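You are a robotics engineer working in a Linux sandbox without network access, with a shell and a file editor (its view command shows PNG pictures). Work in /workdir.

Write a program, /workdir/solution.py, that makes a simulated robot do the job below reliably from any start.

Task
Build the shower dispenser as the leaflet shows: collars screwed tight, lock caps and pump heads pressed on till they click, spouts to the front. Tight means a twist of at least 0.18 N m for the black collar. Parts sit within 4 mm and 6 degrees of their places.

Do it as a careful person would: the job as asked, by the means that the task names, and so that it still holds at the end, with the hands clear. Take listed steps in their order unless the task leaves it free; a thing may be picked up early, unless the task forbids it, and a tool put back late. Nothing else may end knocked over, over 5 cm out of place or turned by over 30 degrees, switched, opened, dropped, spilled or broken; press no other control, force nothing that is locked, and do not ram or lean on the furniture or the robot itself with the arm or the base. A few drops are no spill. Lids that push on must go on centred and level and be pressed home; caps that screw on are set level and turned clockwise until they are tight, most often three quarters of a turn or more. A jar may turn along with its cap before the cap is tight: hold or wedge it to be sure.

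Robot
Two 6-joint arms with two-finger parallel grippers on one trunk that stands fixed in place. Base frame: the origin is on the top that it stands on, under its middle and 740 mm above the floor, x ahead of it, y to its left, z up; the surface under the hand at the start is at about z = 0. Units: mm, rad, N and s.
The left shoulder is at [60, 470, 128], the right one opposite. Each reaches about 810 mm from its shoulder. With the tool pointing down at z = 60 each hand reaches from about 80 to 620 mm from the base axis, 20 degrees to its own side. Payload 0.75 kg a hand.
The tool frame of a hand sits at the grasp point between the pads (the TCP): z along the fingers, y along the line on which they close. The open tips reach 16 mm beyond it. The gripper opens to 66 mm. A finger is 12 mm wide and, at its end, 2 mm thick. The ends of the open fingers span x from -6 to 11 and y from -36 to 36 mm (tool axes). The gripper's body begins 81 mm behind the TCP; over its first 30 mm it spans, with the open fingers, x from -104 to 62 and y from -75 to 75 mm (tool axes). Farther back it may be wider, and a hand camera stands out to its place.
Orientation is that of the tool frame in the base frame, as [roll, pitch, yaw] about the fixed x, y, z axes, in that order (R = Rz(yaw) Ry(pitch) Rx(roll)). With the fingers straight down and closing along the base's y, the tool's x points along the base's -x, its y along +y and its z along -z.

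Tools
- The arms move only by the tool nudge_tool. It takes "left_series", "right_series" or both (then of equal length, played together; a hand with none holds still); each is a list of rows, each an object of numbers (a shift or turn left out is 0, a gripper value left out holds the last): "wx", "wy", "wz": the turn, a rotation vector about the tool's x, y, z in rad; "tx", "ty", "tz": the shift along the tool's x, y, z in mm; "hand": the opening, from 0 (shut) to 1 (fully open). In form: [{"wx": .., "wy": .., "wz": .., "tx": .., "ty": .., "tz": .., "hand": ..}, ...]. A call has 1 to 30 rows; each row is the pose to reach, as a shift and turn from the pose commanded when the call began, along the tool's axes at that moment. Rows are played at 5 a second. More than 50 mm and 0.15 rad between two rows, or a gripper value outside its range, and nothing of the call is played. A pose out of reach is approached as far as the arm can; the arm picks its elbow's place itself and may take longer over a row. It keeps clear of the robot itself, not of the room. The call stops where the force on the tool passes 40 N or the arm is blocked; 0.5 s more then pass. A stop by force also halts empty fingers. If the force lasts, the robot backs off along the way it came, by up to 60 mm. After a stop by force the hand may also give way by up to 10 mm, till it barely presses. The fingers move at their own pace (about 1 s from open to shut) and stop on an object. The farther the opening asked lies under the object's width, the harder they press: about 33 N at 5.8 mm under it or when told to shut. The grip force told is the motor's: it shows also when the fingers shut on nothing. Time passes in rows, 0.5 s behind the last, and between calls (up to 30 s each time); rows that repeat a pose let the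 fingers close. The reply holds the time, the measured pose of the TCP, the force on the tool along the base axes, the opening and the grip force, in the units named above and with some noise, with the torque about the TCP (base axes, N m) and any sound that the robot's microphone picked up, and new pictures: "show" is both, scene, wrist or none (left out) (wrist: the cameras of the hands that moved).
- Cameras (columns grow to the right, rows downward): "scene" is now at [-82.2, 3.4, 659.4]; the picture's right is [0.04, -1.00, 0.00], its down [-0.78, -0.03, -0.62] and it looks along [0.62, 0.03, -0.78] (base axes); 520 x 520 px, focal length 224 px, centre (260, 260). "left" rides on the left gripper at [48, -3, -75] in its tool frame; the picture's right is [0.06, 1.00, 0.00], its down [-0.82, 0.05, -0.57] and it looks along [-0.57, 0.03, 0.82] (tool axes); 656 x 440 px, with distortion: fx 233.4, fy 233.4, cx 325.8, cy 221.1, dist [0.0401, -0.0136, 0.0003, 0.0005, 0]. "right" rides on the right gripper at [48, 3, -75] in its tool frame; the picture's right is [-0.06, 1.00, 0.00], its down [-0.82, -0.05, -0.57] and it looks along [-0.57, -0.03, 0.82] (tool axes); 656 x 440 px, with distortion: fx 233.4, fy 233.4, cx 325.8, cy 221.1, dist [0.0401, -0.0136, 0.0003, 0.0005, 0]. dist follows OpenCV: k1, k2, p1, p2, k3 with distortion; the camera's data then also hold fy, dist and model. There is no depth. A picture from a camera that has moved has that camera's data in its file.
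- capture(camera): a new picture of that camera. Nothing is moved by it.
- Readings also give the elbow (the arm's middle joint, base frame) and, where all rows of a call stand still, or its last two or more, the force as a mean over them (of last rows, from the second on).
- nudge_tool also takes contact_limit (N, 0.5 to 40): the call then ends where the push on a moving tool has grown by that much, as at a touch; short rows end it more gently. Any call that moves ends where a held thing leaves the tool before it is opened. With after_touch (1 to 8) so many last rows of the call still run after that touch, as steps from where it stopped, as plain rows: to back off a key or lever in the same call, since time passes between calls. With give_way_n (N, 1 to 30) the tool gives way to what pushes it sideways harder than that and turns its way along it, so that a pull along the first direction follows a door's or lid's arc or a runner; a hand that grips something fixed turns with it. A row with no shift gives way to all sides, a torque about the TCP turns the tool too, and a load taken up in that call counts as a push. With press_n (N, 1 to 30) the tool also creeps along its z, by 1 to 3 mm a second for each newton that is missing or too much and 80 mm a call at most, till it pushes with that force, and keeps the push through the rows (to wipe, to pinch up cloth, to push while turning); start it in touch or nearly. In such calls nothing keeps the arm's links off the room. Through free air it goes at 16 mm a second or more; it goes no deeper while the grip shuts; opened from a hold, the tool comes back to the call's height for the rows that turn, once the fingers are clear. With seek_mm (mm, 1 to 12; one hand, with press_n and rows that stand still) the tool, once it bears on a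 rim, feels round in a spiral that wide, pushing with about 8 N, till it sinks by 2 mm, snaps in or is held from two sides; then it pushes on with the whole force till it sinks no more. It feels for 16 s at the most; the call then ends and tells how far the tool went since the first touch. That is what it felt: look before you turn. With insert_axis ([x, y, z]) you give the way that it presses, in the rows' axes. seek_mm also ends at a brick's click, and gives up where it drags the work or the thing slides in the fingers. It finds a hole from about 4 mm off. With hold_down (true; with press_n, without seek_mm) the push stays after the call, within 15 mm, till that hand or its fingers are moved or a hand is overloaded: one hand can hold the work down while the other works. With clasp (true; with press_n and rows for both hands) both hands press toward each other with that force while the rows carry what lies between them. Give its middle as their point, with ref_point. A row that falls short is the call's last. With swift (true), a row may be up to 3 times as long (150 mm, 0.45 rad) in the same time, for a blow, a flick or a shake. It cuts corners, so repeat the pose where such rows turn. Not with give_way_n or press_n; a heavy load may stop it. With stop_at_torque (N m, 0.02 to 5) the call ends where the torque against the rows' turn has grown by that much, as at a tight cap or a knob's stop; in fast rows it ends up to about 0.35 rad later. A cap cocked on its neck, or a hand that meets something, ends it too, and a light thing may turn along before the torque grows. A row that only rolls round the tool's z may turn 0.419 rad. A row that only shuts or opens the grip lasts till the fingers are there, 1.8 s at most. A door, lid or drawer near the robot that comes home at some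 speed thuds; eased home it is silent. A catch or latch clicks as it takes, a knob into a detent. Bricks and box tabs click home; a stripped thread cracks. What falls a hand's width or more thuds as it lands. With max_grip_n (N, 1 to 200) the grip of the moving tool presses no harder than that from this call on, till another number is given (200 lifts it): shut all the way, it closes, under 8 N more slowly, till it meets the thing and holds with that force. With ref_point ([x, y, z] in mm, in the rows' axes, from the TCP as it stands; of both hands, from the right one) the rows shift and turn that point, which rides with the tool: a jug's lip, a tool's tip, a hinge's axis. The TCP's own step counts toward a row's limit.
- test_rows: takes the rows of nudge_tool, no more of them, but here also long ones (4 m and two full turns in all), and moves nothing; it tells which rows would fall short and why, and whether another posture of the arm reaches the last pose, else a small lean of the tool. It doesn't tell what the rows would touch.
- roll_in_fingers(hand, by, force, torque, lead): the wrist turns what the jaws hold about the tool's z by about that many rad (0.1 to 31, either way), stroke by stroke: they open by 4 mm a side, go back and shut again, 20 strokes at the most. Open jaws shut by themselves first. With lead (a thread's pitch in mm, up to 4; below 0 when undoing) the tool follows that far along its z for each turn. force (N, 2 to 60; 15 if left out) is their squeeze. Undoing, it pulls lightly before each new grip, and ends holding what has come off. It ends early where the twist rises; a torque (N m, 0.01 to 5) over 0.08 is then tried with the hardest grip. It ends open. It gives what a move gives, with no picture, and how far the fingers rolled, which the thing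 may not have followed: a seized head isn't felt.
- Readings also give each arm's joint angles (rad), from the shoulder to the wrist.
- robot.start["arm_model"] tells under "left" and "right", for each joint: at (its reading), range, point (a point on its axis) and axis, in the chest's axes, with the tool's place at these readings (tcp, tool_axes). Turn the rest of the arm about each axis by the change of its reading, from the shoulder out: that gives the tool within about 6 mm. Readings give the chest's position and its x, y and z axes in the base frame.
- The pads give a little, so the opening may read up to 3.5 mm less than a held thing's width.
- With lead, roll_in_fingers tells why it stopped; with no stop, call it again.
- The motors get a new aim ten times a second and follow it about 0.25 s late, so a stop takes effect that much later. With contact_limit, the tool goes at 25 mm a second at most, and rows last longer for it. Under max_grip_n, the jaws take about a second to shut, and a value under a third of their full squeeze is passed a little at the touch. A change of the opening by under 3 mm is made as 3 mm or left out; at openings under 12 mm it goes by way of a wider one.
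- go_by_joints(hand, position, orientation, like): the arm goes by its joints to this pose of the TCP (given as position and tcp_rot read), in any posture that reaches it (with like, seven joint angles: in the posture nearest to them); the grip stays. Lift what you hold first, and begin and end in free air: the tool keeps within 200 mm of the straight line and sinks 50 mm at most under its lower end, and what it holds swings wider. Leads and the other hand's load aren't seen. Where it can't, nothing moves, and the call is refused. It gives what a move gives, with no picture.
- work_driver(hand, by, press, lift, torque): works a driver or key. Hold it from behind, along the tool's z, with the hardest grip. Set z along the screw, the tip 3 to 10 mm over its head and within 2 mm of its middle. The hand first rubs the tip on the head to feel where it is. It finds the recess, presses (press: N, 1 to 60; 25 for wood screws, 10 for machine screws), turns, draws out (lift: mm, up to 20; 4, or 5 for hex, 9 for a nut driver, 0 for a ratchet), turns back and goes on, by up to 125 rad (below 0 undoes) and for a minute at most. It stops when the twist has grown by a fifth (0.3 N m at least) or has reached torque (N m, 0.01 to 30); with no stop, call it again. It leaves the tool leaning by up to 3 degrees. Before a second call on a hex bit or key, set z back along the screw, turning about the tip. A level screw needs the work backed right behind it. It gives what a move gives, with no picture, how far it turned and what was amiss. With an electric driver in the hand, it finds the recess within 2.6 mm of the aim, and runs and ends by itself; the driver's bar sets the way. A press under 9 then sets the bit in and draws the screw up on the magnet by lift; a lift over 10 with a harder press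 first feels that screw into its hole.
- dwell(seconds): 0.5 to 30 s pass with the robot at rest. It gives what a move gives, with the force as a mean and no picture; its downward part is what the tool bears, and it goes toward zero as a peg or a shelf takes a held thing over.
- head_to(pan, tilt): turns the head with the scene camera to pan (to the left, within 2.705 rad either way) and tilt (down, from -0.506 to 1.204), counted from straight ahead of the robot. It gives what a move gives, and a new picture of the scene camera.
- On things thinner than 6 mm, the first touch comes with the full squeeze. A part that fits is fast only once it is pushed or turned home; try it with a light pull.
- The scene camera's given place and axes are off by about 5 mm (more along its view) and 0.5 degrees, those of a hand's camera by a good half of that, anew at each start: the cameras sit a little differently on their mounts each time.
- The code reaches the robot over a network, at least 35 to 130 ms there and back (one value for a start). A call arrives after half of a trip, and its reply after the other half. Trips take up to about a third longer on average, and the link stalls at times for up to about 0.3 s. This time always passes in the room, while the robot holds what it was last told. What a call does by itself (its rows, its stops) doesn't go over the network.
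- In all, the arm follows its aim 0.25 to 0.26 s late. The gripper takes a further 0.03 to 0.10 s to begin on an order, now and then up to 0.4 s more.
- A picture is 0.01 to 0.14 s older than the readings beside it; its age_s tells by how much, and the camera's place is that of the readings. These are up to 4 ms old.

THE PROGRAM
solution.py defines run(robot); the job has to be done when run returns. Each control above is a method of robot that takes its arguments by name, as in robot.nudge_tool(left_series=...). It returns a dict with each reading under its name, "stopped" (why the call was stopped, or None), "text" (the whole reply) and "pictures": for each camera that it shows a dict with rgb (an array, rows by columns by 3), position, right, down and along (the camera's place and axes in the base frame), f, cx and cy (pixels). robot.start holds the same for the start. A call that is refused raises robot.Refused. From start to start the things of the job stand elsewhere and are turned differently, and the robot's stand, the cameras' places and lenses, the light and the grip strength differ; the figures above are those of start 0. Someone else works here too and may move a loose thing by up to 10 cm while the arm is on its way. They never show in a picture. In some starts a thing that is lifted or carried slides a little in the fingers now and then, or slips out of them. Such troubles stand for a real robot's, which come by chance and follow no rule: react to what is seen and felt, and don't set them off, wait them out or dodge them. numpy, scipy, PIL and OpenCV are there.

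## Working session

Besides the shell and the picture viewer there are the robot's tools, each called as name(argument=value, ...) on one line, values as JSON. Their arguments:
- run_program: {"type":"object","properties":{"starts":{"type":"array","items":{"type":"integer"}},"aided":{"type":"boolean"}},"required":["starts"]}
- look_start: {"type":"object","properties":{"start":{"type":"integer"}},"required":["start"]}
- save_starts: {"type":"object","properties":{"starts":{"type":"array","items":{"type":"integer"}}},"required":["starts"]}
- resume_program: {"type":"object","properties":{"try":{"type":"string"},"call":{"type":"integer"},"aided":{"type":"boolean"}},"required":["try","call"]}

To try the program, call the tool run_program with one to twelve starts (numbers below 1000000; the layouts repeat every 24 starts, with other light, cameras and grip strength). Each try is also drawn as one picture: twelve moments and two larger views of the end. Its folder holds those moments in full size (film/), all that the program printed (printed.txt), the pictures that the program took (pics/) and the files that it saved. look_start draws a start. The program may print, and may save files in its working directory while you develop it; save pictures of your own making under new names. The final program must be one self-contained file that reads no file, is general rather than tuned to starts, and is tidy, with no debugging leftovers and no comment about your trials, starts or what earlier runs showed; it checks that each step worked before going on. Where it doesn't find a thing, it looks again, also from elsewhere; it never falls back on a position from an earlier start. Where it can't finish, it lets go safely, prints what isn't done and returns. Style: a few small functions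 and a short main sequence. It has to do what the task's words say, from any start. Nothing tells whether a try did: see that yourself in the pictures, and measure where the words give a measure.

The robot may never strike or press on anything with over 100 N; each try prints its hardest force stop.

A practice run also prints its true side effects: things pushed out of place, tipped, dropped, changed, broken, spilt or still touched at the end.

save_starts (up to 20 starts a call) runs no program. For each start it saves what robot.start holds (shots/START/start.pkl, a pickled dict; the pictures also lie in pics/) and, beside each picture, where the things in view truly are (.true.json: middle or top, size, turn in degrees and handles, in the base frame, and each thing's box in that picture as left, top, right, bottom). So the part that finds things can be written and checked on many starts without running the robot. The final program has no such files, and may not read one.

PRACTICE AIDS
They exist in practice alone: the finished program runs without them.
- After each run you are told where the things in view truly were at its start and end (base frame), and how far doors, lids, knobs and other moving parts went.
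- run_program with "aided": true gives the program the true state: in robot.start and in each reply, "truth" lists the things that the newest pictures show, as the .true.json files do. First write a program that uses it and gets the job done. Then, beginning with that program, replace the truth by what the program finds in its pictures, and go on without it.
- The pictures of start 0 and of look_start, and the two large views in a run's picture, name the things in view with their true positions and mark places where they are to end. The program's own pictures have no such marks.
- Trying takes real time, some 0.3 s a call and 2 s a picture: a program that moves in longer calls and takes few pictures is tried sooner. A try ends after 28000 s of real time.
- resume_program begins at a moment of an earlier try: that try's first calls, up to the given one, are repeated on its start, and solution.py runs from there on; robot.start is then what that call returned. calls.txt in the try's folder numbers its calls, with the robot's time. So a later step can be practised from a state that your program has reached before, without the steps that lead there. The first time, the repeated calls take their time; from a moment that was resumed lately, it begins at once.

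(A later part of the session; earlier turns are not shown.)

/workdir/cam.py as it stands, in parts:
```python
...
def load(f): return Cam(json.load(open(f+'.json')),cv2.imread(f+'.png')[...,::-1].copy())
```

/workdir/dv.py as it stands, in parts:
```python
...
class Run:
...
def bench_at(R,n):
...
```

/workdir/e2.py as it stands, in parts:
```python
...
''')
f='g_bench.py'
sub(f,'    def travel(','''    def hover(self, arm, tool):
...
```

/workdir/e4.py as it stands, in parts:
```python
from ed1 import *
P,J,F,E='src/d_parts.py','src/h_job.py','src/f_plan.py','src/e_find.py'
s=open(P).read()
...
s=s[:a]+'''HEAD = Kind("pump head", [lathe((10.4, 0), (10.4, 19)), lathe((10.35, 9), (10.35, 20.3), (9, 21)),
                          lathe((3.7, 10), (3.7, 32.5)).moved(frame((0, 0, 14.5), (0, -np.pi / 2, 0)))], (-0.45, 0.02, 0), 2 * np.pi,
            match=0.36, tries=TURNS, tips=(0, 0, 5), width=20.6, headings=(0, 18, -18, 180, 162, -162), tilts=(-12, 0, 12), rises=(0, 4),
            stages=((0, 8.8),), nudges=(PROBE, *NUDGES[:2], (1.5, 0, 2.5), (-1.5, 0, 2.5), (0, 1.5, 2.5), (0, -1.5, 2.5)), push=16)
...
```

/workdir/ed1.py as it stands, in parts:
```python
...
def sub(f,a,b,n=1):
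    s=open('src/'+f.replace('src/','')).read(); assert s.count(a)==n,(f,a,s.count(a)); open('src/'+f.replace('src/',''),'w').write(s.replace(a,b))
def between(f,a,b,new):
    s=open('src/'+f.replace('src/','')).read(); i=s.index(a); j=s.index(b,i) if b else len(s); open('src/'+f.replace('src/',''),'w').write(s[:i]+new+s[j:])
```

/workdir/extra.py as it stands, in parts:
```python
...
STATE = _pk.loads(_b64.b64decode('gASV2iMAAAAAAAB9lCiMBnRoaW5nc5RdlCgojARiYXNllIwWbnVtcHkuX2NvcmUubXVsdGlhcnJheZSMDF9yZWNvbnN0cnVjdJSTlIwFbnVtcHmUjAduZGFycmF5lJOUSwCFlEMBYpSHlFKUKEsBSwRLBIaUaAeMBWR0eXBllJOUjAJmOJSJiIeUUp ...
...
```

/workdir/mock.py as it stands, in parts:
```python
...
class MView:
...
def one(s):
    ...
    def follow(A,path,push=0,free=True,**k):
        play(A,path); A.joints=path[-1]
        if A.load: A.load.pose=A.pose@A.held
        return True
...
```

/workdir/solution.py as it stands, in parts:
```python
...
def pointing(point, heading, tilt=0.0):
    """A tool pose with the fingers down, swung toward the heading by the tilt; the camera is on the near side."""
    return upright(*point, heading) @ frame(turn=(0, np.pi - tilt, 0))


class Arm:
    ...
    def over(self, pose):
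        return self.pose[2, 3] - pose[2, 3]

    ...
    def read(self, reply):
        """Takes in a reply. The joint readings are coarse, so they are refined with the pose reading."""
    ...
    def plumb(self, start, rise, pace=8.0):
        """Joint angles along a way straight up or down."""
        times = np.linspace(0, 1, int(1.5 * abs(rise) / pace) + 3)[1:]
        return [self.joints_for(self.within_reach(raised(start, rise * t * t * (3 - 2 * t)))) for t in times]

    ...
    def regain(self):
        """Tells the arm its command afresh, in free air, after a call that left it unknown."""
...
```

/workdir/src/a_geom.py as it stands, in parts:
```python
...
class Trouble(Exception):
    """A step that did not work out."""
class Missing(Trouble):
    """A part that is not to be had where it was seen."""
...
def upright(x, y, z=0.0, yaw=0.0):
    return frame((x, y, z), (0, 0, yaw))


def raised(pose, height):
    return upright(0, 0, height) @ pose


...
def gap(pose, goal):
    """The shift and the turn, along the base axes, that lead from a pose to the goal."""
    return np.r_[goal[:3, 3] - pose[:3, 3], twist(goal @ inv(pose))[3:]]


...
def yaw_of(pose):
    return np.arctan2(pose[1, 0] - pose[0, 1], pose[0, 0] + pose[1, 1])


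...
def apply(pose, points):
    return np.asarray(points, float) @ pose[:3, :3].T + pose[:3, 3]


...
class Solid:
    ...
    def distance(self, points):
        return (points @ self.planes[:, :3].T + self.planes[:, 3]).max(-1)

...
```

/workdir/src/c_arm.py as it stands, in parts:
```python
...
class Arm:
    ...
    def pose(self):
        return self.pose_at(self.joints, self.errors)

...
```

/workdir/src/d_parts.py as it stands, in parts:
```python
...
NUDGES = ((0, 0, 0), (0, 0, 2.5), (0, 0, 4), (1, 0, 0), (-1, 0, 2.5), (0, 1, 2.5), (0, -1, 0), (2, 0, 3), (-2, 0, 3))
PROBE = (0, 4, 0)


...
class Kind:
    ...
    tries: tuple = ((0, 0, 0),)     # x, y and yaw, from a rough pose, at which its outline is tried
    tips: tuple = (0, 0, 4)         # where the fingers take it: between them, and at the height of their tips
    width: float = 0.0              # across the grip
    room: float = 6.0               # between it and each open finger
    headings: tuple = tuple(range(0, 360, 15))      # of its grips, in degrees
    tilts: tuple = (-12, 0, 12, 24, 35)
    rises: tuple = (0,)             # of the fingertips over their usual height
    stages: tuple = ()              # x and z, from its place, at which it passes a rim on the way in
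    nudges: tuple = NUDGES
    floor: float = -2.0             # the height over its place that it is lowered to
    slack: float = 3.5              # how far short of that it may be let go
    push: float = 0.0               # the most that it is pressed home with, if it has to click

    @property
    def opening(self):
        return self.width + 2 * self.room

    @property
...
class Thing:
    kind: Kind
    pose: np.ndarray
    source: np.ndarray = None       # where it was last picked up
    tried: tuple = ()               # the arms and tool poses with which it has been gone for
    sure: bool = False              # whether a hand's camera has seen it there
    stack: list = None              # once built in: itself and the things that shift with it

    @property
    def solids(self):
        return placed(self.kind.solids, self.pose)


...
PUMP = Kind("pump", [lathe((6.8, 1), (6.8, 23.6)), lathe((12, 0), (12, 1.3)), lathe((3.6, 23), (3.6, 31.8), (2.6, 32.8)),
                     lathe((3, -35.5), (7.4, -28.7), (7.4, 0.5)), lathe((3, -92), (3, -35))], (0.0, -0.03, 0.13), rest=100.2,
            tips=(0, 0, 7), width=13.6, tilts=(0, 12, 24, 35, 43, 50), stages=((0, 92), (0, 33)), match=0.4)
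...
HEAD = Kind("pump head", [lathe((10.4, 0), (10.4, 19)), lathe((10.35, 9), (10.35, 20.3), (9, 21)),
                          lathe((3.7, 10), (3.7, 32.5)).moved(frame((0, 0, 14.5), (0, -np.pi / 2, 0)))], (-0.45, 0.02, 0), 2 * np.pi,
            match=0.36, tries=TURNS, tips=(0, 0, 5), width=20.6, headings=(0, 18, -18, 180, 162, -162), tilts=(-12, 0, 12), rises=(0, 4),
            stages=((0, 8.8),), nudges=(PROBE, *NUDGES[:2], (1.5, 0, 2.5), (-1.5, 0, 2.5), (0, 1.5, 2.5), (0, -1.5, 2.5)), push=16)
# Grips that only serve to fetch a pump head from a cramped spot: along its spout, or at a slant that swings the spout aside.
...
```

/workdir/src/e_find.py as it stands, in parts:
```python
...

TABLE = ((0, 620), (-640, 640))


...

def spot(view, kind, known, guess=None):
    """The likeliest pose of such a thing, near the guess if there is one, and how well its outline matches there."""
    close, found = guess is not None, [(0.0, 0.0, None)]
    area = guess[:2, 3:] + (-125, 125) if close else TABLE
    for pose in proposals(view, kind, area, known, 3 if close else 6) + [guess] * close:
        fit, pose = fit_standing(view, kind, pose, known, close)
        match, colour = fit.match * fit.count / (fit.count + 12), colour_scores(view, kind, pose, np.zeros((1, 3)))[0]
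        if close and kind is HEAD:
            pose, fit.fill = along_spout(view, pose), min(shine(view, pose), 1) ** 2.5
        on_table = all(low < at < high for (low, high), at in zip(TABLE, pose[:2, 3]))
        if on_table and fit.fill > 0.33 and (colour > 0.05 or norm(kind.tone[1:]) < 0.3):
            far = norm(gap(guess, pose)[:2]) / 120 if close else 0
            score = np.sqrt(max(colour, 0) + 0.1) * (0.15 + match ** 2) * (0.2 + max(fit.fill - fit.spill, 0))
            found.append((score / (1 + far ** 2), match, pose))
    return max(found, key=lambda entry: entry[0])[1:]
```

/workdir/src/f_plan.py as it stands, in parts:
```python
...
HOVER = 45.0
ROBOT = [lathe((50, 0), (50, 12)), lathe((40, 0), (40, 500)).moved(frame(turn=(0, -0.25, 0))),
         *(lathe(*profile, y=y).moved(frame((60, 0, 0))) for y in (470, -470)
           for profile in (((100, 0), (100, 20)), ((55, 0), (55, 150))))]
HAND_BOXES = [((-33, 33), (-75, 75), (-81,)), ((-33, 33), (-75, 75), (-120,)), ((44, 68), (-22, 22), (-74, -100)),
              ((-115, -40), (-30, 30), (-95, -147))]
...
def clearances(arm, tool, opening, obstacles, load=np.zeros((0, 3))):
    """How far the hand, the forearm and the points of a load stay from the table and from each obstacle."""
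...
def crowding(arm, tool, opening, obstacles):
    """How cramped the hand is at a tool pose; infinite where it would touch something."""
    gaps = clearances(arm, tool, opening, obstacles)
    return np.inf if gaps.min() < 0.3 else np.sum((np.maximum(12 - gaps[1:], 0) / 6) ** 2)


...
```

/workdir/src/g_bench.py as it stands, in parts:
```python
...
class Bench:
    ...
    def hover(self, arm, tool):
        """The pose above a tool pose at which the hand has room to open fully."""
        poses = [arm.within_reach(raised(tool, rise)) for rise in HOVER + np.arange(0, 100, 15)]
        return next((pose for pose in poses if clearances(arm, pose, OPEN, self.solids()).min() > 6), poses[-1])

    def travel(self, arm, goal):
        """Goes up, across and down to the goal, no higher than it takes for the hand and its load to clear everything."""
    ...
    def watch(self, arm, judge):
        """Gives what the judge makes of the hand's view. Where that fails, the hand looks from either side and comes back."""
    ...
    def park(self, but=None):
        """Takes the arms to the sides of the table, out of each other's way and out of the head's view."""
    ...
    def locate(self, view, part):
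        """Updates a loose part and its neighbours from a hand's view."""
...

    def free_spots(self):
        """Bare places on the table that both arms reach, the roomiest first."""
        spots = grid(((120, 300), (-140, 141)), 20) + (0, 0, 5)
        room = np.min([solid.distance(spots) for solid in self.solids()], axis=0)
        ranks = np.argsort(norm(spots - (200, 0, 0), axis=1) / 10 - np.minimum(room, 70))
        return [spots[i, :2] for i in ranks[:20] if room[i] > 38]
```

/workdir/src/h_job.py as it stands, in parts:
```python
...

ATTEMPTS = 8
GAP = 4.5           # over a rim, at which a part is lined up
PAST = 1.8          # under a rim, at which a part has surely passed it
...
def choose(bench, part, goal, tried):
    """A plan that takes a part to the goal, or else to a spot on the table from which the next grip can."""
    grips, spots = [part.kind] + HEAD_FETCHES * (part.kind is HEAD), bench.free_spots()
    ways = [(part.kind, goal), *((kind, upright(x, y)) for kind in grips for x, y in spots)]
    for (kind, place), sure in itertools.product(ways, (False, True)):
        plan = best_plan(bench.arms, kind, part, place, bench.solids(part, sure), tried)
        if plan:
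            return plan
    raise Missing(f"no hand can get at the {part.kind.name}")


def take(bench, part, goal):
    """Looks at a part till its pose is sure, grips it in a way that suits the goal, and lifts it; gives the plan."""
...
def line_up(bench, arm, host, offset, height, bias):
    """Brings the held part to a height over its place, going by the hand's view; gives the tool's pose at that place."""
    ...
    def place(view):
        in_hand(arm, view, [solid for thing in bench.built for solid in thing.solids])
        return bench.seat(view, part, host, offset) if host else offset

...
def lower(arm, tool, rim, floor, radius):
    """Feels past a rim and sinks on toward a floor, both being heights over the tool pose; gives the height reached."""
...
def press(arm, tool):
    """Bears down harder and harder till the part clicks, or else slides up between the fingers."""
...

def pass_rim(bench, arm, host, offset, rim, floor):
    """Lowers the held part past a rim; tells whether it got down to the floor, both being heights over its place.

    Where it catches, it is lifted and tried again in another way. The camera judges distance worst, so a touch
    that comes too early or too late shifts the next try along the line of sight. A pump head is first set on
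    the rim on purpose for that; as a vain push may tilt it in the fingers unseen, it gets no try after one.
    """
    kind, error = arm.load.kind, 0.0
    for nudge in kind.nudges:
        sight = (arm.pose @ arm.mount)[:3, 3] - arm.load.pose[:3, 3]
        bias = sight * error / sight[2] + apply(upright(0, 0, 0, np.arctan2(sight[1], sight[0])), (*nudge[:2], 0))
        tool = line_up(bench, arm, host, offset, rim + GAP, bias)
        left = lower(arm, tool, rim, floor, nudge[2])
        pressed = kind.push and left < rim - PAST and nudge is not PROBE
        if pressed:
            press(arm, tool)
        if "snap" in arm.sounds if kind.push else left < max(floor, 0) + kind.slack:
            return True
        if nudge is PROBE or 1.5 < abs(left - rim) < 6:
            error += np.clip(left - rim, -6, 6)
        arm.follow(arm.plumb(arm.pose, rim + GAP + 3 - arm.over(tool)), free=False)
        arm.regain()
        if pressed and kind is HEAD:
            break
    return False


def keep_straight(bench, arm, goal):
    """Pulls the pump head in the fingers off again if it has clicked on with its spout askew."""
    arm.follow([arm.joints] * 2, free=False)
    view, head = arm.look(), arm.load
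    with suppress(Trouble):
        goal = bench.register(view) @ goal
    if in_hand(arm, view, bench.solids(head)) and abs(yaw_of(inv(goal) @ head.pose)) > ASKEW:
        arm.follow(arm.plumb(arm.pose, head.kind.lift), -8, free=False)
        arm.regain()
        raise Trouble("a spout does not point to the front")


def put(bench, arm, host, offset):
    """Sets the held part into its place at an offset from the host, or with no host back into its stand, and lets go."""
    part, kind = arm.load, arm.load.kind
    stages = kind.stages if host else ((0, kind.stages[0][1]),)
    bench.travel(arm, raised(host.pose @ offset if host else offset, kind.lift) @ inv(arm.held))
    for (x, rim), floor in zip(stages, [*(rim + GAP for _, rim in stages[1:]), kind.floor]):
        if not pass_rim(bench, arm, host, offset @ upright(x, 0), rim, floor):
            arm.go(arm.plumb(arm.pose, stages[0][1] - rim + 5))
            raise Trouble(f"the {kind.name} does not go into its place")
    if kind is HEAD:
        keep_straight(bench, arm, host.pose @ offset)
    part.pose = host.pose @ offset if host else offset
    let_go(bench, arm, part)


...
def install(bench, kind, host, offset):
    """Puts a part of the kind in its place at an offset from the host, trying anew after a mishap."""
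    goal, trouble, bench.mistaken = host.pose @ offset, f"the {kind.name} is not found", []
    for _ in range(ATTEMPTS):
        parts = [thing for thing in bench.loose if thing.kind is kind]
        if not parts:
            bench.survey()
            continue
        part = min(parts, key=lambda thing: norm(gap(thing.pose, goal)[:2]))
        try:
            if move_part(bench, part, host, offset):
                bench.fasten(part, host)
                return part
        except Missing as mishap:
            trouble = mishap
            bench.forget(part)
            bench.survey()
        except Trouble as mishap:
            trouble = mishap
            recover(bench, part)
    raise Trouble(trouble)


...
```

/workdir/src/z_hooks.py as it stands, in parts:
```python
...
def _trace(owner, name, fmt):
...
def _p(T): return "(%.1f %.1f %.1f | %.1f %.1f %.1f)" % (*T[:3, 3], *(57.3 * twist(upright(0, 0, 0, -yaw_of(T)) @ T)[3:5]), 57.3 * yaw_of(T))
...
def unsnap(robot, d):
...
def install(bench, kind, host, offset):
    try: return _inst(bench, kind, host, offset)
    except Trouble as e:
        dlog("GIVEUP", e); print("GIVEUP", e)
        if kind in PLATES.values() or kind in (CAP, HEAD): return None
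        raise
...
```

```bash
cd /workdir && export OMP_NUM_THREADS=1 OPENBLAS_NUM_THREADS=1; sed -n 60,114p src/z_hooks.py | cut -c1-220; ./lg 022_start88 "LOCATE|TAKE" 270 380 20 150; cat > t94.py <<'E'
from dv import *
R=Run('022_start88'); print([s[:2] for s in R.D['snaps'] if 280<s[0]<360])
b=bench_at(R,333)
for t in b.loose:
    if 'plate' in t.kind.name or 'bar' in t.kind.name: print(t.kind.name,t.pose[:3,3],np.degrees(yaw_of(t.pose)),t.sure)
R=Run('022_start72'); b=bench_at(R,1023)
for t in b.loose: print(t.kind.name,t.pose[:3,3],np.degrees(yaw_of(t.pose)),t.sure)
E
python3 t94.py
```

```text
_G = globals()
_trace(_G, "take", lambda r, b, p, g: "%s %s" % (p.kind.name, (r or 1 / 0) and "%s tilt %.0f cost %.1f w %.1f" % (r.arm.side + "-relay" * (r.goal is not g) + "-long" * (r.kind is HEAD_FETCHES[0]) + "-slant" * (r.kind is 
_trace(_G, "lower", lambda r, a, t, rim, f, rad: "%.1f rim %s floor %s r %s off %s F %s" % (r, rim, f, rad, _g(t, a.pose), a.reply[a.side + "_force"]))
_trace(_G, "press", lambda r, a, t: "%s off %s %s" % ("snap" in a.sounds, _g(t, a.pose), " ".join("%d:%.1f" % (m["push"], a.pose_at(m["q"], a.errors)[2, 3] - t[2, 3]) for m in DEV["moves"][-5:] if m["who"] == "press")))
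_trace(_G, "keep_straight", lambda r, b, a, g: _p(inv(g) @ a.load.pose))
_trace(_G, "inspect", lambda r, b, a, p, **k: "%s %s" % (p.kind.name, _p(inv(b.built[0].pose) @ p.pose)))
_trace(_G, "line_up", lambda r, b, a, h, o, z, bias: "%s z %.1f bias %s miss %s" % (a.load.kind.name, z, bias, _g(raised(r, z) @ a.held, a.load.pose)))
_trace(_G, "pass_rim", lambda r, *a: r)
_trace(Bench, "locate", lambda r, b, v, p: "%s %s %s" % (p.kind.name, _p(p.pose), [(i, round(f["match"], 2)) for i, f in enumerate(DEV["fits"]) if f["file"] == v.file][:4]))
_trace(_G, "recover", lambda r, *a: "")
_trace(_G, "move_part", lambda r, *a: r)
_trace(Bench, "survey", lambda r, b: " ".join("%s %.0f %.0f;" % (t.kind.name, *t.pose[:2, 3]) for t in b.built[:1] + b.fixed + b.loose))
_trace(Bench, "calibrate", lambda r, b, a: "%s %d %s" % (a.side, len(a.sightings), a.errors * ([1000] * 6 + [1] * 3)))
_trace(_G, "turn_down", lambda r, a, t: "%.2f w %.1f %s h %s" % (r, a.width, [round(1000 * (m["aim"][5] - m["q"][5])) for m in DEV["moves"][-5:]],
    " ".join("%.1f" % (a.pose_at(m["q"], a.errors)[2, 3] - t[2, 3]) for m in list(itertools.takewhile(lambda m: m["who"] == "roll_to", DEV["moves"][::-1]))[::-5])))
_trace(_G, "screw", lambda r, *a: "")
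_trace(_G, "put", lambda r, *a: 1 / 0)
_trace(_G, "set_down", lambda r, *a: "")
_trace(Bench, "hover", lambda r, b, a, t: (r[2, 3] - t[2, 3] > 50 or 1 / 0) and round(r[2, 3] - t[2, 3]))
_trace(Bench, "register", lambda r, *a: 1 / 0)
ALLK = [BASE, PUMP, *LAID_OUT]
def snap(b):
    things = b.built + b.fixed + b.loose
    return copy.deepcopy(dict(things=[(t.kind.name, t.pose, t.source, t.sure, t.stack and [things.index(u) for u in t.stack]) for t in things], n=(len(b.built), len(b.fixed)), surveys=b.surveys,
        stands={k.name: [s.points for s in v] for k, v in b.stands.items()},
        arms=[dict({k: getattr(a, k) for k in ("errors", "mount", "way", "trim", "held", "aim", "lost")}, load=things.index(a.load) if a.load else None) for a in b.arms]))
def unsnap(robot, d):
    b = Bench(robot); K = {k.name: k for k in ALLK}; things = [Thing(K[n], p, s, sure=u) for n, p, s, u, _ in d["things"]]; stacks = {}
    for t, x in zip(things, d["things"]):
        if x[4]: t.stack = stacks.setdefault(tuple(x[4]), [things[i] for i in x[4]])
    i, j = d["n"]; b.built, b.fixed, b.loose, b.surveys = things[:i], things[i:i + j], things[i + j:], d["surveys"]
    b.stands = {K[k]: [Solid(p) for p in v] for k, v in d["stands"].items()}
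    for a, x in zip(b.arms, d["arms"]):
        a.__dict__.update(x); a.load = None if x["load"] is None else things[x["load"]]; a.read(robot.start)
    return b
DEV["snaps"] = []
def _snapped(name):
    f = _G[name]
    def g(b, *a, **k):
        DEV["snaps"].append((len(DEV["calls"]), name, snap(b))); return f(b, *a, **k)
    _G[name] = g
for _n in ("put", "install", "screw"): _snapped(_n)
ATTEMPTS = 6
_inst = install
def install(bench, kind, host, offset):
    try: return _inst(bench, kind, host, offset)
    except Trouble as e:
        dlog("GIVEUP", e); print("GIVEUP", e)
        if kind in PLATES.values() or kind in (CAP, HEAD): return None
        raise
_run = run
def run(robot):
    try: _run(Proxy(robot))
    except BaseException: dlog(traceback.format_exc()); print(traceback.format_exc()[-300:])
    finally: pickle.dump(DEV, open("dev.pkl", "wb"))
[333 622] TAKE TROUBLE no hand can get at the orange name plate
[339 654] LOCATE TROUBLE the orange name plate is not where it was seen
[341 658] LOCATE TROUBLE the orange name plate is not where it was seen
[344 664] LOCATE TROUBLE the orange name plate is not where it was seen
[346 667] LOCATE TROUBLE the orange name plate is not where it was seen
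[346 667] TAKE TROUBLE the orange name plate is not where it was seen
[352 698] LOCATE orange name plate (324.6 315.7 6.2 | 0.0 0.0 -2.6) [(215, 0.64), (216, 0.65), (217, 0.72), (218, 0.69)]
[354 707] LOCATE orange name plate (323.6 315.0 6.1 | 0.0 0.0 -2.2) [(220, 0.4), (221, 0.61), (222, 0.61), (223, 0.63)]
[362 720] TAKE orange name plate left tilt 26 cost 9.3 w 50.8
[(333, 'install')]
lock bar [245.87 241.6   11.91] -0.05491756353640872 False
orange name plate [316.6  309.41   3.95] 18.88022065095163 False
purple name plate [325.84 253.87   3.84] 1.8809816195822617 True
pump head [ 134.68 -361.57    0.06] 179.21945667012434 False
```

```bash
cd /workdir && cat mkx.py build.py; cat ed1.py; sed -n 1,94p src/c_arm.py; grep -n "def pointing" -A8 src/a_geom.py
```

```text
# mkx.py PKL CALL TEMPLATE [TESTS]: builds solution.py for a resume at that call
import sys,pickle,base64,os
D=pickle.load(open(sys.argv[1],'rb')); S=[s for s in D['snaps'] if s[0]==int(sys.argv[2])][-1]; print(S[:2])
t=open(sys.argv[3]).read().replace('@STATE@',repr(base64.b64encode(pickle.dumps(S[2])).decode())).replace('@TESTS@',sys.argv[4] if len(sys.argv)>4 else '')
open('extra.py','w').write(t); os.system('python3 build.py extra.py')
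# build.py [extra.py|-] [nohooks]
import sys,glob
s=''.join(open(f).read() for f in sorted(glob.glob('/workdir/src/[a-y]_*.py')))
if len(sys.argv)>1 and sys.argv[1]!='-': s+='\n\n'+open(sys.argv[1]).read()
if len(sys.argv)<3: s+=open('/workdir/src/z_hooks.py').read()
compile(s,'solution.py','exec'); open('/workdir/solution.py','w').write(s); print(len(s.splitlines()),'lines')
import re
def sub(f,a,b,n=1):
    s=open('src/'+f.replace('src/','')).read(); assert s.count(a)==n,(f,a,s.count(a)); open('src/'+f.replace('src/',''),'w').write(s.replace(a,b))
def between(f,a,b,new):
    s=open('src/'+f.replace('src/','')).read(); i=s.index(a); j=s.index(b,i) if b else len(s); open('src/'+f.replace('src/',''),'w').write(s[:i]+new+s[j:])


# ---------------------------------------------------------------- arms

OPEN = 66.0
REACH = 596.0
STIFFNESS = np.array([43, 265, 227, 10, 37, 10]) * 1000.0
MOUNTS = {"left": frame((47.7, -3.1, -75.3), (-0.4902, -0.4616, 1.4601)),
          "right": frame((47.7, 3.1, -75.3), (-0.4691, -0.4982, 1.5746))}
FINGER = [(-1.1, 0, 16), (8.6, 0, 16), (8.6, 2, 16), (-1.1, 2, 16), (18.6, 24.3, -34.6), (-31, 8, -62), (-31, 30, -62),
          (0, 30, -66), (19, 5.5, -34.6)]
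KNUCKLE = [(x, y, z) for y in (7, 27) for x, z in ((24.5, -44), (26, -64), (-20, -64), (17, -33))]
FINGER_LINES = [[(-2.1, 0.3, 13.3), (-21.1, 5.6, -37.9)], [(0.8, 0, 16), (6.6, 0, 16)], [(9.1, 3.1, 13.5), (16.6, 19.8, -24.5)]]


def both_fingers(points, width):
    return [(np.array(points) + (0, width / 2, 0)) * (1, side, 1) for side in (1, -1)]


def pointing(point, heading, tilt=0.0):
    """A tool pose with the fingers down, swung toward the heading by the tilt; the camera is on the near side."""
    return upright(*point, heading) @ frame(turn=(0, np.pi - tilt, 0))


class Arm:
    """One arm. Its joints are: swing, shoulder, elbow, forearm roll, wrist bend and tool roll.

    The readings are off by joint offsets and a shift, which are learnt from pictures of the dispenser's base.
    """

    def __init__(self, robot, side):
        self.robot, self.side = robot, side
        model = robot.start["arm_model"][side]
        chest = np.eye(4)
        chest[:3] = np.c_[np.transpose(robot.start["chest axes"]), robot.start["chest position"]]
        shoulder, elbow, wrist, tcp = np.array([*(model["point"][k] for k in (1, 3, 5)), model["tcp"]])
        self.root = chest @ frame(shoulder)
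        self.shoulder = self.root[:3, 3]
        self.links = norm(elbow - shoulder), norm(wrist - elbow), norm(tcp - wrist)
        self.errors, self.sightings, self.mount = np.zeros(9), [], MOUNTS[side]
        self.way, self.trim = np.zeros(6), np.zeros((2, 6))
        tool = frame(tcp, Rotation.from_matrix(np.transpose(model["tool_axes"])).as_rotvec())
        joints = self.unchain(chest @ tool)
        self.signs = np.sign((np.delete(model["axis"], 2, 0) @ chest[:3, :3].T * self.chain(joints)[1][3:].T).sum(1))
        self.zeros = joints - self.signs * np.delete(model["at"], 2)
        self.load, self.held, self.sounds, self.permitted = None, np.eye(4), "", {}
        self.read(robot.start)
        self.aim, self.lost = self.joints, True

    def chain(self, joints):
        """The tool's pose at these joint angles, and its rate of change with each."""
        pose, axes, points = self.root, [], []
        for angle, axis, length in zip(joints, (2, 1, 1, 2, 1, 2), (0, *self.links[:2], 0, self.links[2], 0)):
            axes.append(pose[:3, axis])
            points.append(pose[:3, 3])
            pose = pose @ frame(turn=angle * np.eye(3)[axis]) @ frame((0, 0, length))
        return pose, np.c_[np.cross(axes, pose[:3, 3] - np.array(points)), axes].T

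    def unchain(self, pose):
        upper, fore, hand = self.links
        pose = inv(self.root) @ pose
        x, y, z = apply(pose, (0, 0, -hand))
        elbow = np.arccos(np.clip((x * x + y * y + z * z - upper ** 2 - fore ** 2) / (2 * upper * fore), -1, 1))
        shoulder = np.arctan2(np.hypot(x, y), z) - np.arctan2(fore * np.sin(elbow), upper + fore * np.cos(elbow))
        swing = np.arctan2(y, x)
        r = inv(upright(0, 0, 0, swing) @ frame(turn=(0, shoulder + elbow, 0))) @ pose
        return np.array([swing, shoulder, elbow, np.arctan2(r[1, 2], r[0, 2]), lean_of(r), np.arctan2(r[2, 1], -r[2, 0])])

    def pose_at(self, joints, errors):
        return frame(errors[6:]) @ self.chain(joints + errors[:6])[0]

    def joints_for(self, pose):
        return self.unchain(frame(-self.errors[6:]) @ pose) - self.errors[:6]

    @property
    def pose(self):
        return self.pose_at(self.joints, self.errors)

    def over(self, pose):
        return self.pose[2, 3] - pose[2, 3]

    def span(self, pose):
        """How far the wrist is from the shoulder at this tool pose."""
        return norm(apply(pose, (0, 0, -self.links[2])) - self.shoulder - self.errors[6:])

    def within_reach(self, pose):
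        """The pose, with the tool leant outward as far as the arm needs to get there."""
        axis = np.cross(pose[:3, 3] - self.shoulder, (0, 0, 1))
        for _ in range(200):
            if self.span(pose) <= REACH:
                return pose
            pose = shifted(pose, np.r_[0, 0, 0, 0.005 * axis / norm(axis)])
        raise Trouble(f"the {self.side} arm cannot reach that far")
```

```bash
cd /workdir && export OMP_NUM_THREADS=1 OPENBLAS_NUM_THREADS=1; cp -r src src_022; cp solution.py sol022.py; cat > e5.py <<'E'
from ed1 import *
sub('f_plan.py','''    """How cramped the hand is at a tool pose; infinite where it would touch something."""
    gaps = clearances(arm, tool, opening, obstacles)
''','''    """How cramped the hand is on its way down to a tool pose; infinite where it would touch something."""
    gaps = np.min([clearances(arm, raised(tool, rise), opening, obstacles) for rise in (0, 13, 26, 39)], axis=0)
''')
sub('g_bench.py','norm(spots - (200, 0, 0), axis=1)','norm(spots - (180, 0, 0), axis=1)')
sub('e_find.py','''        on_table = all(low < at < high for (low, high), at in zip(TABLE, pose[:2, 3]))
        if on_table and''','''        if on_table(pose[:3, 3]) and''')
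sub('e_find.py','''def spot(view, kind''','''def on_table(point):
    return all(low < at < high for (low, high), at in zip(TABLE, point)) and all(solid.distance(point) > 12 for solid in ROBOT)


def spot(view, kind''')
s=open('src/f_plan.py').read(); i=s.index('ROBOT = ['); j=s.index('HAND_BOXES'); robot=s[i:j]; open('src/f_plan.py','w').write(s[:i]+s[j:])
sub('e_find.py','TABLE = ((0, 620), (-640, 640))\n','TABLE = ((0, 620), (-640, 640))\n'+robot)
sub('d_parts.py','''    sure: bool = False ''','''    snags: int = 0                  # how often no grip was found for it
    sure: bool = False ''')
sub('g_bench.py','''    def free_spots(self):''','''    def look_over(self, part):
        """Takes a closer look at a loose part with the nearer hand."""
        arm = min(self.arms, key=lambda arm: norm(part.pose[:3, 3] - arm.shoulder))
        x, y, _ = part.pose[:3, 3] - arm.shoulder
        bearing = np.arctan2(y, x)
        point = apply(upright(*arm.shoulder[:2], 0, bearing), (max(np.hypot(x, y) - 25, 165), 0, part.pose[2, 3] + part.kind.top))
        self.park(but=arm)
        self.travel(arm, self.hover(arm, pointing(point, bearing)))
        self.watch(arm, lambda view: self.locate(view, part))

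    def free_spots(self):''')
sub('h_job.py','ATTEMPTS = 8','ATTEMPTS = 10')
sub('h_job.py','''            return plan
    raise Missing(f"no hand can get at the {part.kind.name}")
''','''            return plan
    part.snags += 1
    bench.look_over(part)
    raise Trouble(f"no hand can get at the {part.kind.name}")
''')
sub('h_job.py','''or else to a spot on the table from which the next grip can."""''','''or else to a spot on the table from which the next grip can.

    Where there is none, the part may have been seen wrongly, and gets a closer look for the next attempt.
    """''')
sub('h_job.py','key=lambda thing: norm(gap(thing.pose, goal)[:2]))','key=lambda thing: (thing.snags, norm(gap(thing.pose, goal)[:2])))')
between('h_job.py','def pass_rim(','def keep_straight(','''def try_rim(bench, arm, host, offset, rim, error, nudge):
    """Lines the held part up over a rim, shifted by the nudge and by an error in height along the line of sight."""
    sight = (arm.pose @ arm.mount)[:3, 3] - arm.load.pose[:3, 3]
    bias = sight * error / sight[2] + apply(upright(0, 0, 0, np.arctan2(sight[1], sight[0])), (*nudge[:2], 0))
    return line_up(bench, arm, host, offset, rim + GAP, bias)


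def back_off(arm, tool, rim):
    arm.follow(arm.plumb(arm.pose, rim + GAP + 3 - arm.over(tool)), free=False)
    arm.regain()


def pass_rim(bench, arm, host, offset, rim, floor):
    """Lowers the held part past a rim; tells whether it got down to the floor, both being heights over its place.

    Where it catches, it is lifted and tried again in another way. The camera judges distance worst, so a touch
    that comes too early or too late shifts the next try along the line of sight.
    """
    kind, error = arm.load.kind, 0.0
    for nudge in NUDGES:
        tool = aim_at_rim(bench, arm, host, offset, rim, error, nudge)
        left = lower(arm, tool, rim, floor, nudge[2])
        if kind.push and left < rim - PAST:
            press(arm, tool)
        if "snap" in arm.sounds if kind.push else left < max(floor, 0) + kind.slack:
            return True
        if 1.5 < abs(left - rim) < 6:
            error += left - rim
        back_off(arm, tool, rim)
    return False


def pass_stem(bench, arm, host, offset, rim, floor):
    """Like pass_rim, for a pump head, which is first set down beside the stem's middle to feel how high that is.

    As a vain push may tilt the head in the fingers unseen, it gets no try after one.
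    """
    tool = aim_at_rim(bench, arm, host, offset, rim, 0, (0, 4))
    error = lower(arm, tool, rim, floor, 0) - rim
    level = tool[2, 3] + error
    for nudge in STEM_NUDGES:
        back_off(arm, tool, rim)
        tool = aim_at_rim(bench, arm, host, offset, rim, np.clip(error, -6, 6), nudge)
        tool[2, 3] = level
        left = lower(arm, tool, rim, floor, nudge[2])
        if left < rim - PAST:
            press(arm, tool)
            break
        level += max(left - rim, 0)
    if "snap" not in arm.sounds:
        back_off(arm, tool, rim)
    return "snap" in arm.sounds


'''.replace('def try_rim','def aim_at_rim'))
sub('h_job.py','if not pass_rim(bench','if not (pass_stem if kind is HEAD else pass_rim)(bench')
sub('d_parts.py','PROBE = (0, 4, 0)\n','STEM_NUDGES = (*NUDGES[:2], (1.5, 0, 2.5), (-1.5, 0, 2.5), (0, 1.5, 2.5), (0, -1.5, 2.5))\n')
sub('d_parts.py','    nudges: tuple = NUDGES\n','')
sub('d_parts.py','nudges=(PROBE, *NUDGES[:2], (1.5, 0, 2.5), (-1.5, 0, 2.5), (0, 1.5, 2.5), (0, -1.5, 2.5)), ','')
sub('z_hooks.py','ATTEMPTS = 6','ATTEMPTS = 8')
sub('z_hooks.py','_trace(_G, "recover"','_trace(_G, "pass_stem", lambda r, *a: r)\n_trace(Bench, "look_over", lambda r, b, p: _p(p.pose))\n_trace(_G, "recover"')
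E
python3 e5.py && cat x1.py | head -30; cat mock.py | head -60; grep -n "def distance" -A6 src/a_geom.py
```

```text
def run(robot):
    T={}
    for t in robot.start["truth"]["things"] if isinstance(robot.start["truth"],dict) else robot.start["truth"]:
        T.setdefault(t["name"],[]).append(np.array(t["centre"],float))
    pump=max(T["dip tube pump"],key=lambda p:p[1]); B=upright(pump[0]-93,pump[1]+244); S=placed(BASE,B); DEV["B"]=B
    arms=[Arm(robot,s) for s in("left","right")]
    park=lambda A: pointing(A.shoulder+(260,np.sign(A.shoulder[1])*40,130),np.sign(A.shoulder[1])*0.15)
    for A in arms: A.regain(); A.go(park(A))
    for pan in(-0.6,0.6,0): robot.head_to(pan=pan,tilt=1.0)
    for A in arms:
        rad=np.arctan2(*(B[:3,3]-A.shoulder)[1::-1]); V=[]
        for sw,tilt,back,z in((0,25,150,200),(40,15,110,190),(-35,40,200,190),(0,5,60,185),(70,20,120,185),(0,45,260,230)):
            h=rad-np.sign(rad)*np.radians(sw); p=B[:3,3]+(-back*np.cos(h),-back*np.sin(h),z)
            A.go(pointing(p,h,np.radians(tilt))); V.append((A.look(),A.joints))
        A.find_mount([v for v,q in V]); dlog("mount",twist(inv(MOUNTS[A.side])@A.mount))
        for v,q in V:
            old=v.pose; v.pose=A.pose_at(q,A.errors)@A.mount; v.hiders=placed(v.hiders,A.pose_at(q,A.errors)@MOUNTS[A.side]@inv(old))
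            piv=frame(A.pose_at(q,A.errors)[:3,3]); f=Fit(v,S,piv,(8,8,8,.05,.05,.05) if not A.sightings else (5,5,5,.02,.02,.02))
            keep=A.joints; A.joints=q
            if f.match>.6: A.learn(v,f,piv)
            A.joints=keep
        dlog("errors",A.errors*([1000]*6+[1]*3)); DEV[A.side]=(A.errors,A.mount)
        def near(name): return min([p for n in T if name in n for p in T[n]],key=lambda p:abs(norm((p-A.shoulder)[:2])-380))
        for name,z in((("bottle",135),("plate",65),("bar",60)) if A.side=="left" else (("pump"+"",165),("collar",50),("head",50))):
            p=near("tube pump" if name=="pump" else name); rad=np.arctan2(*(p-A.shoulder)[1::-1]); side=np.sign(A.shoulder[1])
            A.go(pointing((p[0],p[1],200),rad))
            for sw,tilt,dz,back in ((-70,0,0,0),(0,0,0,0),(0,30,0,25),(0,0,40,0)) if name in("bottle","pump","bar","plate") else ((-70,0,0,0),(0,0,0,0),(-140,0,0,0),(0,0,40,0)):
                h=rad+np.radians(sw)*(1 if A.side=="right" else 1); G=pointing((p[0]-back*np.cos(h),p[1]-back*np.sin(h),z+dz),h,np.radians(tilt))
                if name=="collar" and sw==0: G=pointing((p[0],p[1],z+dz),h-0.9)
                A.go(G); e0=gap(A.pose,G); n=len(DEV["calls"]); A.settle(G); dlog(name,e0*[1,1,1,57,57,57],gap(A.pose,G)*[1,1,1,57,57,57],len(DEV["calls"])-n)
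# ideal mock: kinematics only, vision replaced by the layout
from dv import *
import dv, traceback
from multiprocessing import Pool
def layout(s):
    th=[]
    for c in('scene','left','right'):
        for t in json.load(open(f'shots/{s}/pics/000_{c}.true.json'))['things']:
            if not any(t['name']==u['name'] and t['centre']==u['centre'] for u in th): th.append(t)
    P=max([t['centre'] for t in th if 'tube' in t['name']],key=lambda p:p[1]); xb,yb=P[0]-99.5,P[1]+244
    L=[(BASE,upright(xb,yb)),(RACK,upright(P[0],P[1]-56)),(LEAFLET,upright(xb+(120 if s in(2,5,10) else 228),yb-60*(s in(2,10))))]
    for t in th:
        n=t['name'].split(); x,y=t['centre'][:2]; a=np.radians(t['yaw'])
        if n[-1]=='bottle': L.append((BOTTLES[n[0]],upright(x,y,0,a)))
        if n[-1]=='plate': L.append((PLATES[n[0]],upright(x,y,4)))
        if n[-1]=='bar': L.append((BAR,upright(x,y,12)))
        if n[-1]=='collar': L.append((COLLAR,upright(x,y)))
        if n[-1]=='head': L.append((HEAD,upright(x,y,0,a+np.pi/2*(1 if s%2 else -1))@frame((11,0,0))))
    rg=np.random.default_rng(s); n=0
    while n<2:
        p=np.array([xb-rg.uniform(80,190),yb-rg.uniform(40,200),5])
        if min(so.distance(p[None])[0] for k,T in L for so in placed(k.solids,T))>40 and norm(p)>90: L.append((CAP,upright(*p[:2]))); n+=1
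    return L
class MFit:
    def __init__(s,*a,**k): s.move=np.eye(4); s.match=.9; s.count=200; s.step=np.zeros(6); s.covariance=np.eye(6)*1e-4; s.fill=1
class MView:
    def __init__(s,picture,pose=None,hiders=()): s.picture=picture; s.pose=np.eye(4) if pose is None else pose; s.hiders=list(hiders)
    def paint(s,k): return None
def one(s):
    L=layout(s); start=pickle.load(open(f'shots/{s}/start.pkl','rb')); out=[]; N=[0,0]
    class R:
        def head_to(s,**k): return dict(pictures=dict(scene={}))
        def test_rows(s,**k): return dict(text='')
    R.start=start; used=[]; R.Refused=KeyError
    def spot(view,kind,known,guess=None):
        if guess is not None: return .9,guess
        for i,(k,T) in enumerate(L):
            if k is kind and i not in used: used.append(i); return .9,T
        return 0,None
    def play(A,aims,opening=None,**k):
        N[0]+=1; N[1]+=len(A.rows(aims)); A.aim=aims[-1]; A.reply=dict(stopped=None,text='',pictures={A.side:{}})
        if opening is not None: A.width=opening or cur[0].width
        return True
    def follow(A,path,push=0,free=True,**k):
        play(A,path); A.joints=path[-1]
        if A.load: A.load.pose=A.pose@A.held
        return True
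    cur=[None]; rf=dv.reach_for; dv.reach_for=lambda a,k,t:(cur.__setitem__(0,k),rf(a,k,t)); hv=Bench.hover
    def hover(b,a,t):
        r=hv(b,a,t); r[2,3]-t[2,3]>50 and out.append('^%d'%(r[2,3]-t[2,3])); return r
    Bench.hover=hover; rd=Arm.read; tk=dv.take
    def take(b,part,goal):
        p=tk(b,part,goal); goal=p.goal
        if p: out.append('%s%s%d:%.0f'%(part.kind.name.split()[-1][:2],p.arm.side[0].upper(),round(57.3*(np.pi-lean_of(p.grip))),p.cost)+('>%d,%d'%(*goal[:2,3],) if goal[2,3]==0 else ''))
        return p
    Arm.play=play; Arm.follow=follow; Arm.regain=lambda A:None; Arm.read=lambda A,r: r and rd(A,r)
    dv.press=lambda a,t:True; dv.print=lambda *a:out.append("!! "+" ".join(a)); dv.pass_rim=lambda b,a,h,o,r,f:(dv.lower(a,dv.line_up(b,a,h,o,r+GAP,np.zeros(3)),r,f,0),True)[1]; Arm.swirl=lambda A,d,r:follow(A,A.plumb(A.pose,-d)); dv.turn_down=lambda a,t:12.7; dv.spot=spot; dv.Fit=MFit; dv.View=MView; dv.take=take; dv.fit_standing=lambda v,k,p,*a:(.9,p); t=time.time()
    try: dv.run(R())
    except Trouble as e: out.append('!! '+str(e))
    except Exception: out.append(traceback.format_exc()[-500:])
111:    def distance(self, points):
112-        return (points @ self.planes[:, :3].T + self.planes[:, 3]).max(-1)
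113-
114-    def hides(self, eye, points, margin=0.7):
115-        if not len(self.planes):
116-            return np.zeros(len(points), bool)
117-        rate = (points - eye) @ self.planes[:, :3].T + 1e-9
```

```bash
cd /workdir && export OMP_NUM_THREADS=1 OPENBLAS_NUM_THREADS=1; sed -i 's/; Arm.swirl=lambda/; dv.pass_stem=dv.pass_rim; Arm.swirl=lambda/' mock.py && time python3 mock.py 2>&1 | cut -c1-260 | awk '{ $3="";$4="";$5="";$6="";$7="";$8="";$9="";$10="";$11="";$12="";$13=""; print}'
```

```text
0 24s            puR35:5 puR12:3 puR0:1 coR24:3 coR12:1 coR0:1 heL12:2 heR12:4 heR12:1
1 25s            puR43:8 puR24:4 puR12:2 coL24:2 coR24:2 coR0:1 heL0:1 heR0:1>180,0 heL0:1 heR0:3
3 25s            puR43:8 puR24:4 puR12:2 coR35:6 ^90 coR24:9 coR0:1 heL0:1 heR0:2>180,0 heL0:1 heR0:1
2 30s            baR12:4 caR12:2 caR0:2 puR0:1 puR0:1 puR0:1 coR24:4 coR0:1 coR0:1 heR12:4 heR12:3 heR0:0
4 30s            caR0:2 caR0:2 puR0:2 puR0:1 puR0:1 coR24:5 coR0:1 coR0:1 heR0:2 ^59 heR12:6 heR12:1
5 30s            caR0:2 puR12:2 puR0:1 puR0:1 coR24:6 coR12:1 coR12:1 heR12:1 heR12:2 heR0:1
6 23s            puR35:5 puR12:3 puR0:1 coR24:4 coR12:1 coR0:1 heR0:2>180,0 heL0:1 heR12:4 heR0:2
7 24s            puR43:8 puR24:4 puR12:2 coL24:3 coR24:2 coR12:1 heR0:1>180,0 heL0:1 heR12:4>180,0 heL0:1 heR0:1
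8 23s            puR43:8 puR24:4 puR12:2 coR35:8 coR24:2 coR0:1 heL0:3 heR0:3>180,0 heL0:1 heR0:1
9 23s            puR43:8 puR24:4 puR12:2 coL12:1 coR24:2 coR0:1 heR0:1>180,0 heL0:1 heR0:2>180,0 heL0:1 heR0:1
11 24s            puR43:8 puR24:4 puR12:2 coR35:7 coR24:2 coR12:1 heR0:1>180,0 heL0:1 heR12:3>180,0 heL0:1 heR0:1
12 25s            puR43:8 puR24:4 puR12:2 coR35:6 coR24:2 coR0:1 heR0:3>180,0 heL0:1 heR12:2>180,0 heL0:1 heR12:3
10 71s            baL24:7 caR12:2 caR0:2 puR12:2 puR0:1 puR0:1 coR12:1 coR12:1 coR0:1 heR24:4>180,0 heR0:2 heR12:2 heR12:3
13 21s            caR0:2 puR24:3 puR12:2 puR0:1 coR12:1 coR0:1 coR0:1 heR12:4 heR0:1 heR0:1
14 26s            caR0:2 caR0:2 puR0:2 puR0:1 puR0:1 coR24:3 coR0:1 coR0:1 heR12:1 heR12:3 heR12:4
15 24s            puR43:8 puR24:4 puR12:2 coR35:13 coR24:2 coR0:1 heL12:1 heR12:2>180,0 heL0:1 heR0:1
16 25s            caR0:2 puR24:3 puR12:2 puR0:1 coR12:1 coR12:1 coR0:1 heR12:2>180,0 heL0:1 heR0:2 ^59 heR12:5
17 30s            puR43:8 puR24:4 puR12:2 coR12:2>180,20 coL0:0 coR24:2 coR0:1 heL12:2 heR0:1>180,0 heL0:1 heR0:1
18 24s            puR35:5 puR12:3 puR0:1 coR24:3 coR12:2 coR12:1 heR0:2>180,0 heL0:1 heR12:3 heR12:2
19 24s            puR43:8 puR24:4 puR12:2 coL35:5 coR24:2 coR0:1 heR0:1>180,0 heL0:1 heR12:2>180,0 heL0:1 heR0:1
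20 24s            puR43:8 puR24:4 puR12:2 coR35:7 coR24:2 coR0:1 heL12:2 heR12:2>180,0 heL0:1 heR12:3
21 23s            puR43:8 puR24:4 puR12:2 coR35:7 coR24:2 coR0:1 heL12:3 heR0:1>180,0 heL0:1 heR0:3
22 36s            puR43:8 puR24:4 puR12:2 coR0:7>180,0 coL0:0 coR24:3 coR12:1 heR0:2>180,0 heL0:1 heL12:5 heR12:3
23 27s            caR0:2 puR24:3 puR12:2 puR0:1 ^75 coR12:13 coR0:1 coR0:1 heR12:3 heR0:1 heR0:0
real	5m38.299s
user	11m1.599s
sys	0m5.493s
```

```bash
cd /workdir && cat > x3.py <<'E'
import base64
def run(robot):
    bench = unsnap(robot, pickle.loads(base64.b64decode(@STATE@)))
    base = bench.built[0]; pump = [t for t in bench.built if t.kind is PUMP][-1]
    install(bench, HEAD, pump, upright(0, 0, 24, yaw_of(base.pose) - yaw_of(pump.pose)))
    bench.park()
E
python3 mkx.py runs/022_start72/dev.pkl 1023 x3.py; sed -n 1020,1026p runs/022_start72/calls.txt | cut -c1-120
```

```text
1020 1831.0 s test_rows
1021 1831.2 s test_rows
1022 1840.0 s test_rows
1023 1840.5 s test_rows
1024 1864.6 s nudge_tool
1025 1865.4 s nudge_tool
1026 1866.8 s head_to
Traceback (most recent call last):
  File "/workdir/mkx.py", line 3, in <module>
    D=pickle.load(open(sys.argv[1],'rb')); S=[s for s in D['snaps'] if s[0]==int(sys.argv[2])][-1]; print(S[:2])
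                                             ~~~~~~~~~~~~~~~~~~~~~~~~~~~~~~~~~~~~~~~~~~~~~~~~~^^^^
IndexError: list index out of range
```

```bash
cd /workdir && n=$(python3 -c "
import pickle
D=pickle.load(open('runs/022_start72/dev.pkl','rb')); print([s[0] for s in D['snaps'] if s[1]=='install'][-1])"); echo $n; python3 mkx.py runs/022_start72/dev.pkl $n x3.py; sed -n "$((n-1)),$((n+2))p" runs/022_start72/calls.txt | cut -c1-120
```

```text
997
1593 lines
(997, 'install')
996 1811.8 s nudge_tool
997 1812.7 s nudge_tool
998 1813.2 s test_rows
999 1813.4 s test_rows
```

resume_program(try="022_start72", call=997, aided=true)

```text
start 72: the program ran to its end; ended at 2084 s after 111 calls; force stops 0; side effects: none; picture: runs/023_start72/film.png
truly, at the start (base frame, mm): green dispenser bottle middle [473.0, 272.0, 53.0], turned -88.0 degrees; green name plate middle [319.0, 238.0, 22.0], turned -90.0 degrees; dip tube pump middle [434.0, -244.0, 71.0], turned -90.0 degrees; orange dispenser bottle middle [445.0, -16.0, 53.0], turned -125.0 degrees; orange name plate middle [319.0, 362.0, 22.0], turned -90.0 degrees; dip tube pump middle [434.0, -300.0, 71.0], turned -90.0 degrees; purple dispenser bottle middle [465.0, 151.0, 53.0], turned -81.0 degrees; purple name plate middle [319.0, 300.0, 22.0], turned -90.0 degrees; dip tube pump middle [434.0, -356.0, 71.0], turned -90.0 degrees; lock bar middle [239.0, 291.0, 16.0], turned -92.0 degrees; black collar middle [349.0, -251.0, 9.0], turned -113.0 degrees; pump head middle [147.0, -109.0, 11.0], turned -54.0 degrees; black collar middle [343.0, -326.0, 9.0], turned -87.0 degrees; pump head middle [162.0, -169.0, 11.0], turned -74.0 degrees; black collar middle [331.0, -413.0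, 9.0], turned -141.0 degrees; pump head middle [127.0, -353.0, 11.0], turned -145.0 degrees
truly, at the end (base frame, mm): green dispenser bottle middle [334.0, 81.0, 59.0], turned -90.0 degrees; green name plate middle [300.0, 80.0, 24.0], turned -90.0 degrees; orange dispenser bottle middle [333.0, 0.0, 59.0], turned -90.0 degrees; orange name plate middle [300.0, 0.0, 24.0], turned -89.0 degrees; dip tube pump middle [333.0, -1.0, 82.0], turned -59.0 degrees; purple dispenser bottle middle [334.0, -80.0, 59.0], turned -90.0 degrees; purple name plate middle [299.0, -80.0, 24.0], turned -90.0 degrees; lock bar middle [334.0, 0.0, 91.0], turned -90.0 degrees; black collar middle [334.0, 81.0, 109.0], turned -99.0 degrees; pump head middle [323.0, 80.0, 146.0], turned -91.0 degrees; black collar middle [333.0, 0.0, 109.0], turned -69.0 degrees; pump head middle [322.0, -1.0, 146.0], turned -89.0 degrees; black collar middle [334.0, -80.0, 109.0], turned -89.0 degrees; pump head middle [323.0, -80.0, 146.0], turned -90.0 degrees; red lock cap middle [334.0, 128.0, 104.0], turned -23.0 degrees; red lock cap middle [334.0, -128.0, 104.0], turned -53.0 degrees
```

```bash
cd /workdir; ./lg 023_start72 "TAKE|LOOK|LOCATE|LOWER|PRESS|PASS|TROUBLE|KEEP|Trace" 0 9999 30 130; python3 build.py -
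```

```text
[29 1931] LOCATE pump head (136.5 -362.2 0.0 | 0.0 0.0 -57.0) [(0, 0.7), (1, 0.7), (2, 0.7)]
[29 1931] LOOK_OVER (136.5 -362.2 0.0 | 0.0 0.0 -57.0)
[29 1931] TAKE TROUBLE no hand can get at the pump head
[29 1931] MOVE_PART TROUBLE no hand can get at the pump head
[42 1968] LOCATE pump head (136.3 -362.2 0.0 | 0.0 0.0 -57.0) [(3, 0.67), (4, 0.55), (5, 0.69)]
[51 1982] TAKE pump head right-relay-long tilt 24 cost 1.6 w 40.4
[61 2000] LOWER -2.7 rim 4 floor -2 r 0 off (-0.7 0.0 -2.7 | 0.1 0.2 -0.3) F [0.9, 15.9, 7.4]
[67 2012] LOCATE pump head (179.1 1.8 -0.0 | 0.0 0.0 -3.0) [(12, 0.58), (13, 0.4), (14, 0.51), (15, 0.59)]
[78 2030] TAKE pump head right tilt 12 cost 1.8 w 19.6
[90 2051] LOWER 8.9 rim 8.8 floor -2.0 r 0 off (0.1 0.6 8.9 | -0.6 0.2 0.1) F [-3.2, -6.3, 3.5]
[99 2064] LOWER 4.3 rim 8.8 floor -2.0 r 0 off (0.4 0.4 4.3 | 0.4 -0.3 0.2) F [0.6, 0.8, 12.6]
[103 2068] PRESS True off (-1.5 -0.0 -0.3 | -0.1 0.9 -0.3) 6:4.3 10:4.2 13:3.5 16:-0.3
[103 2068] PASS_STEM True
[105 2070] KEEP_STRAIGHT (-2.3 -1.8 0.4 | -0.2 1.3 -0.3)
1585 lines
```

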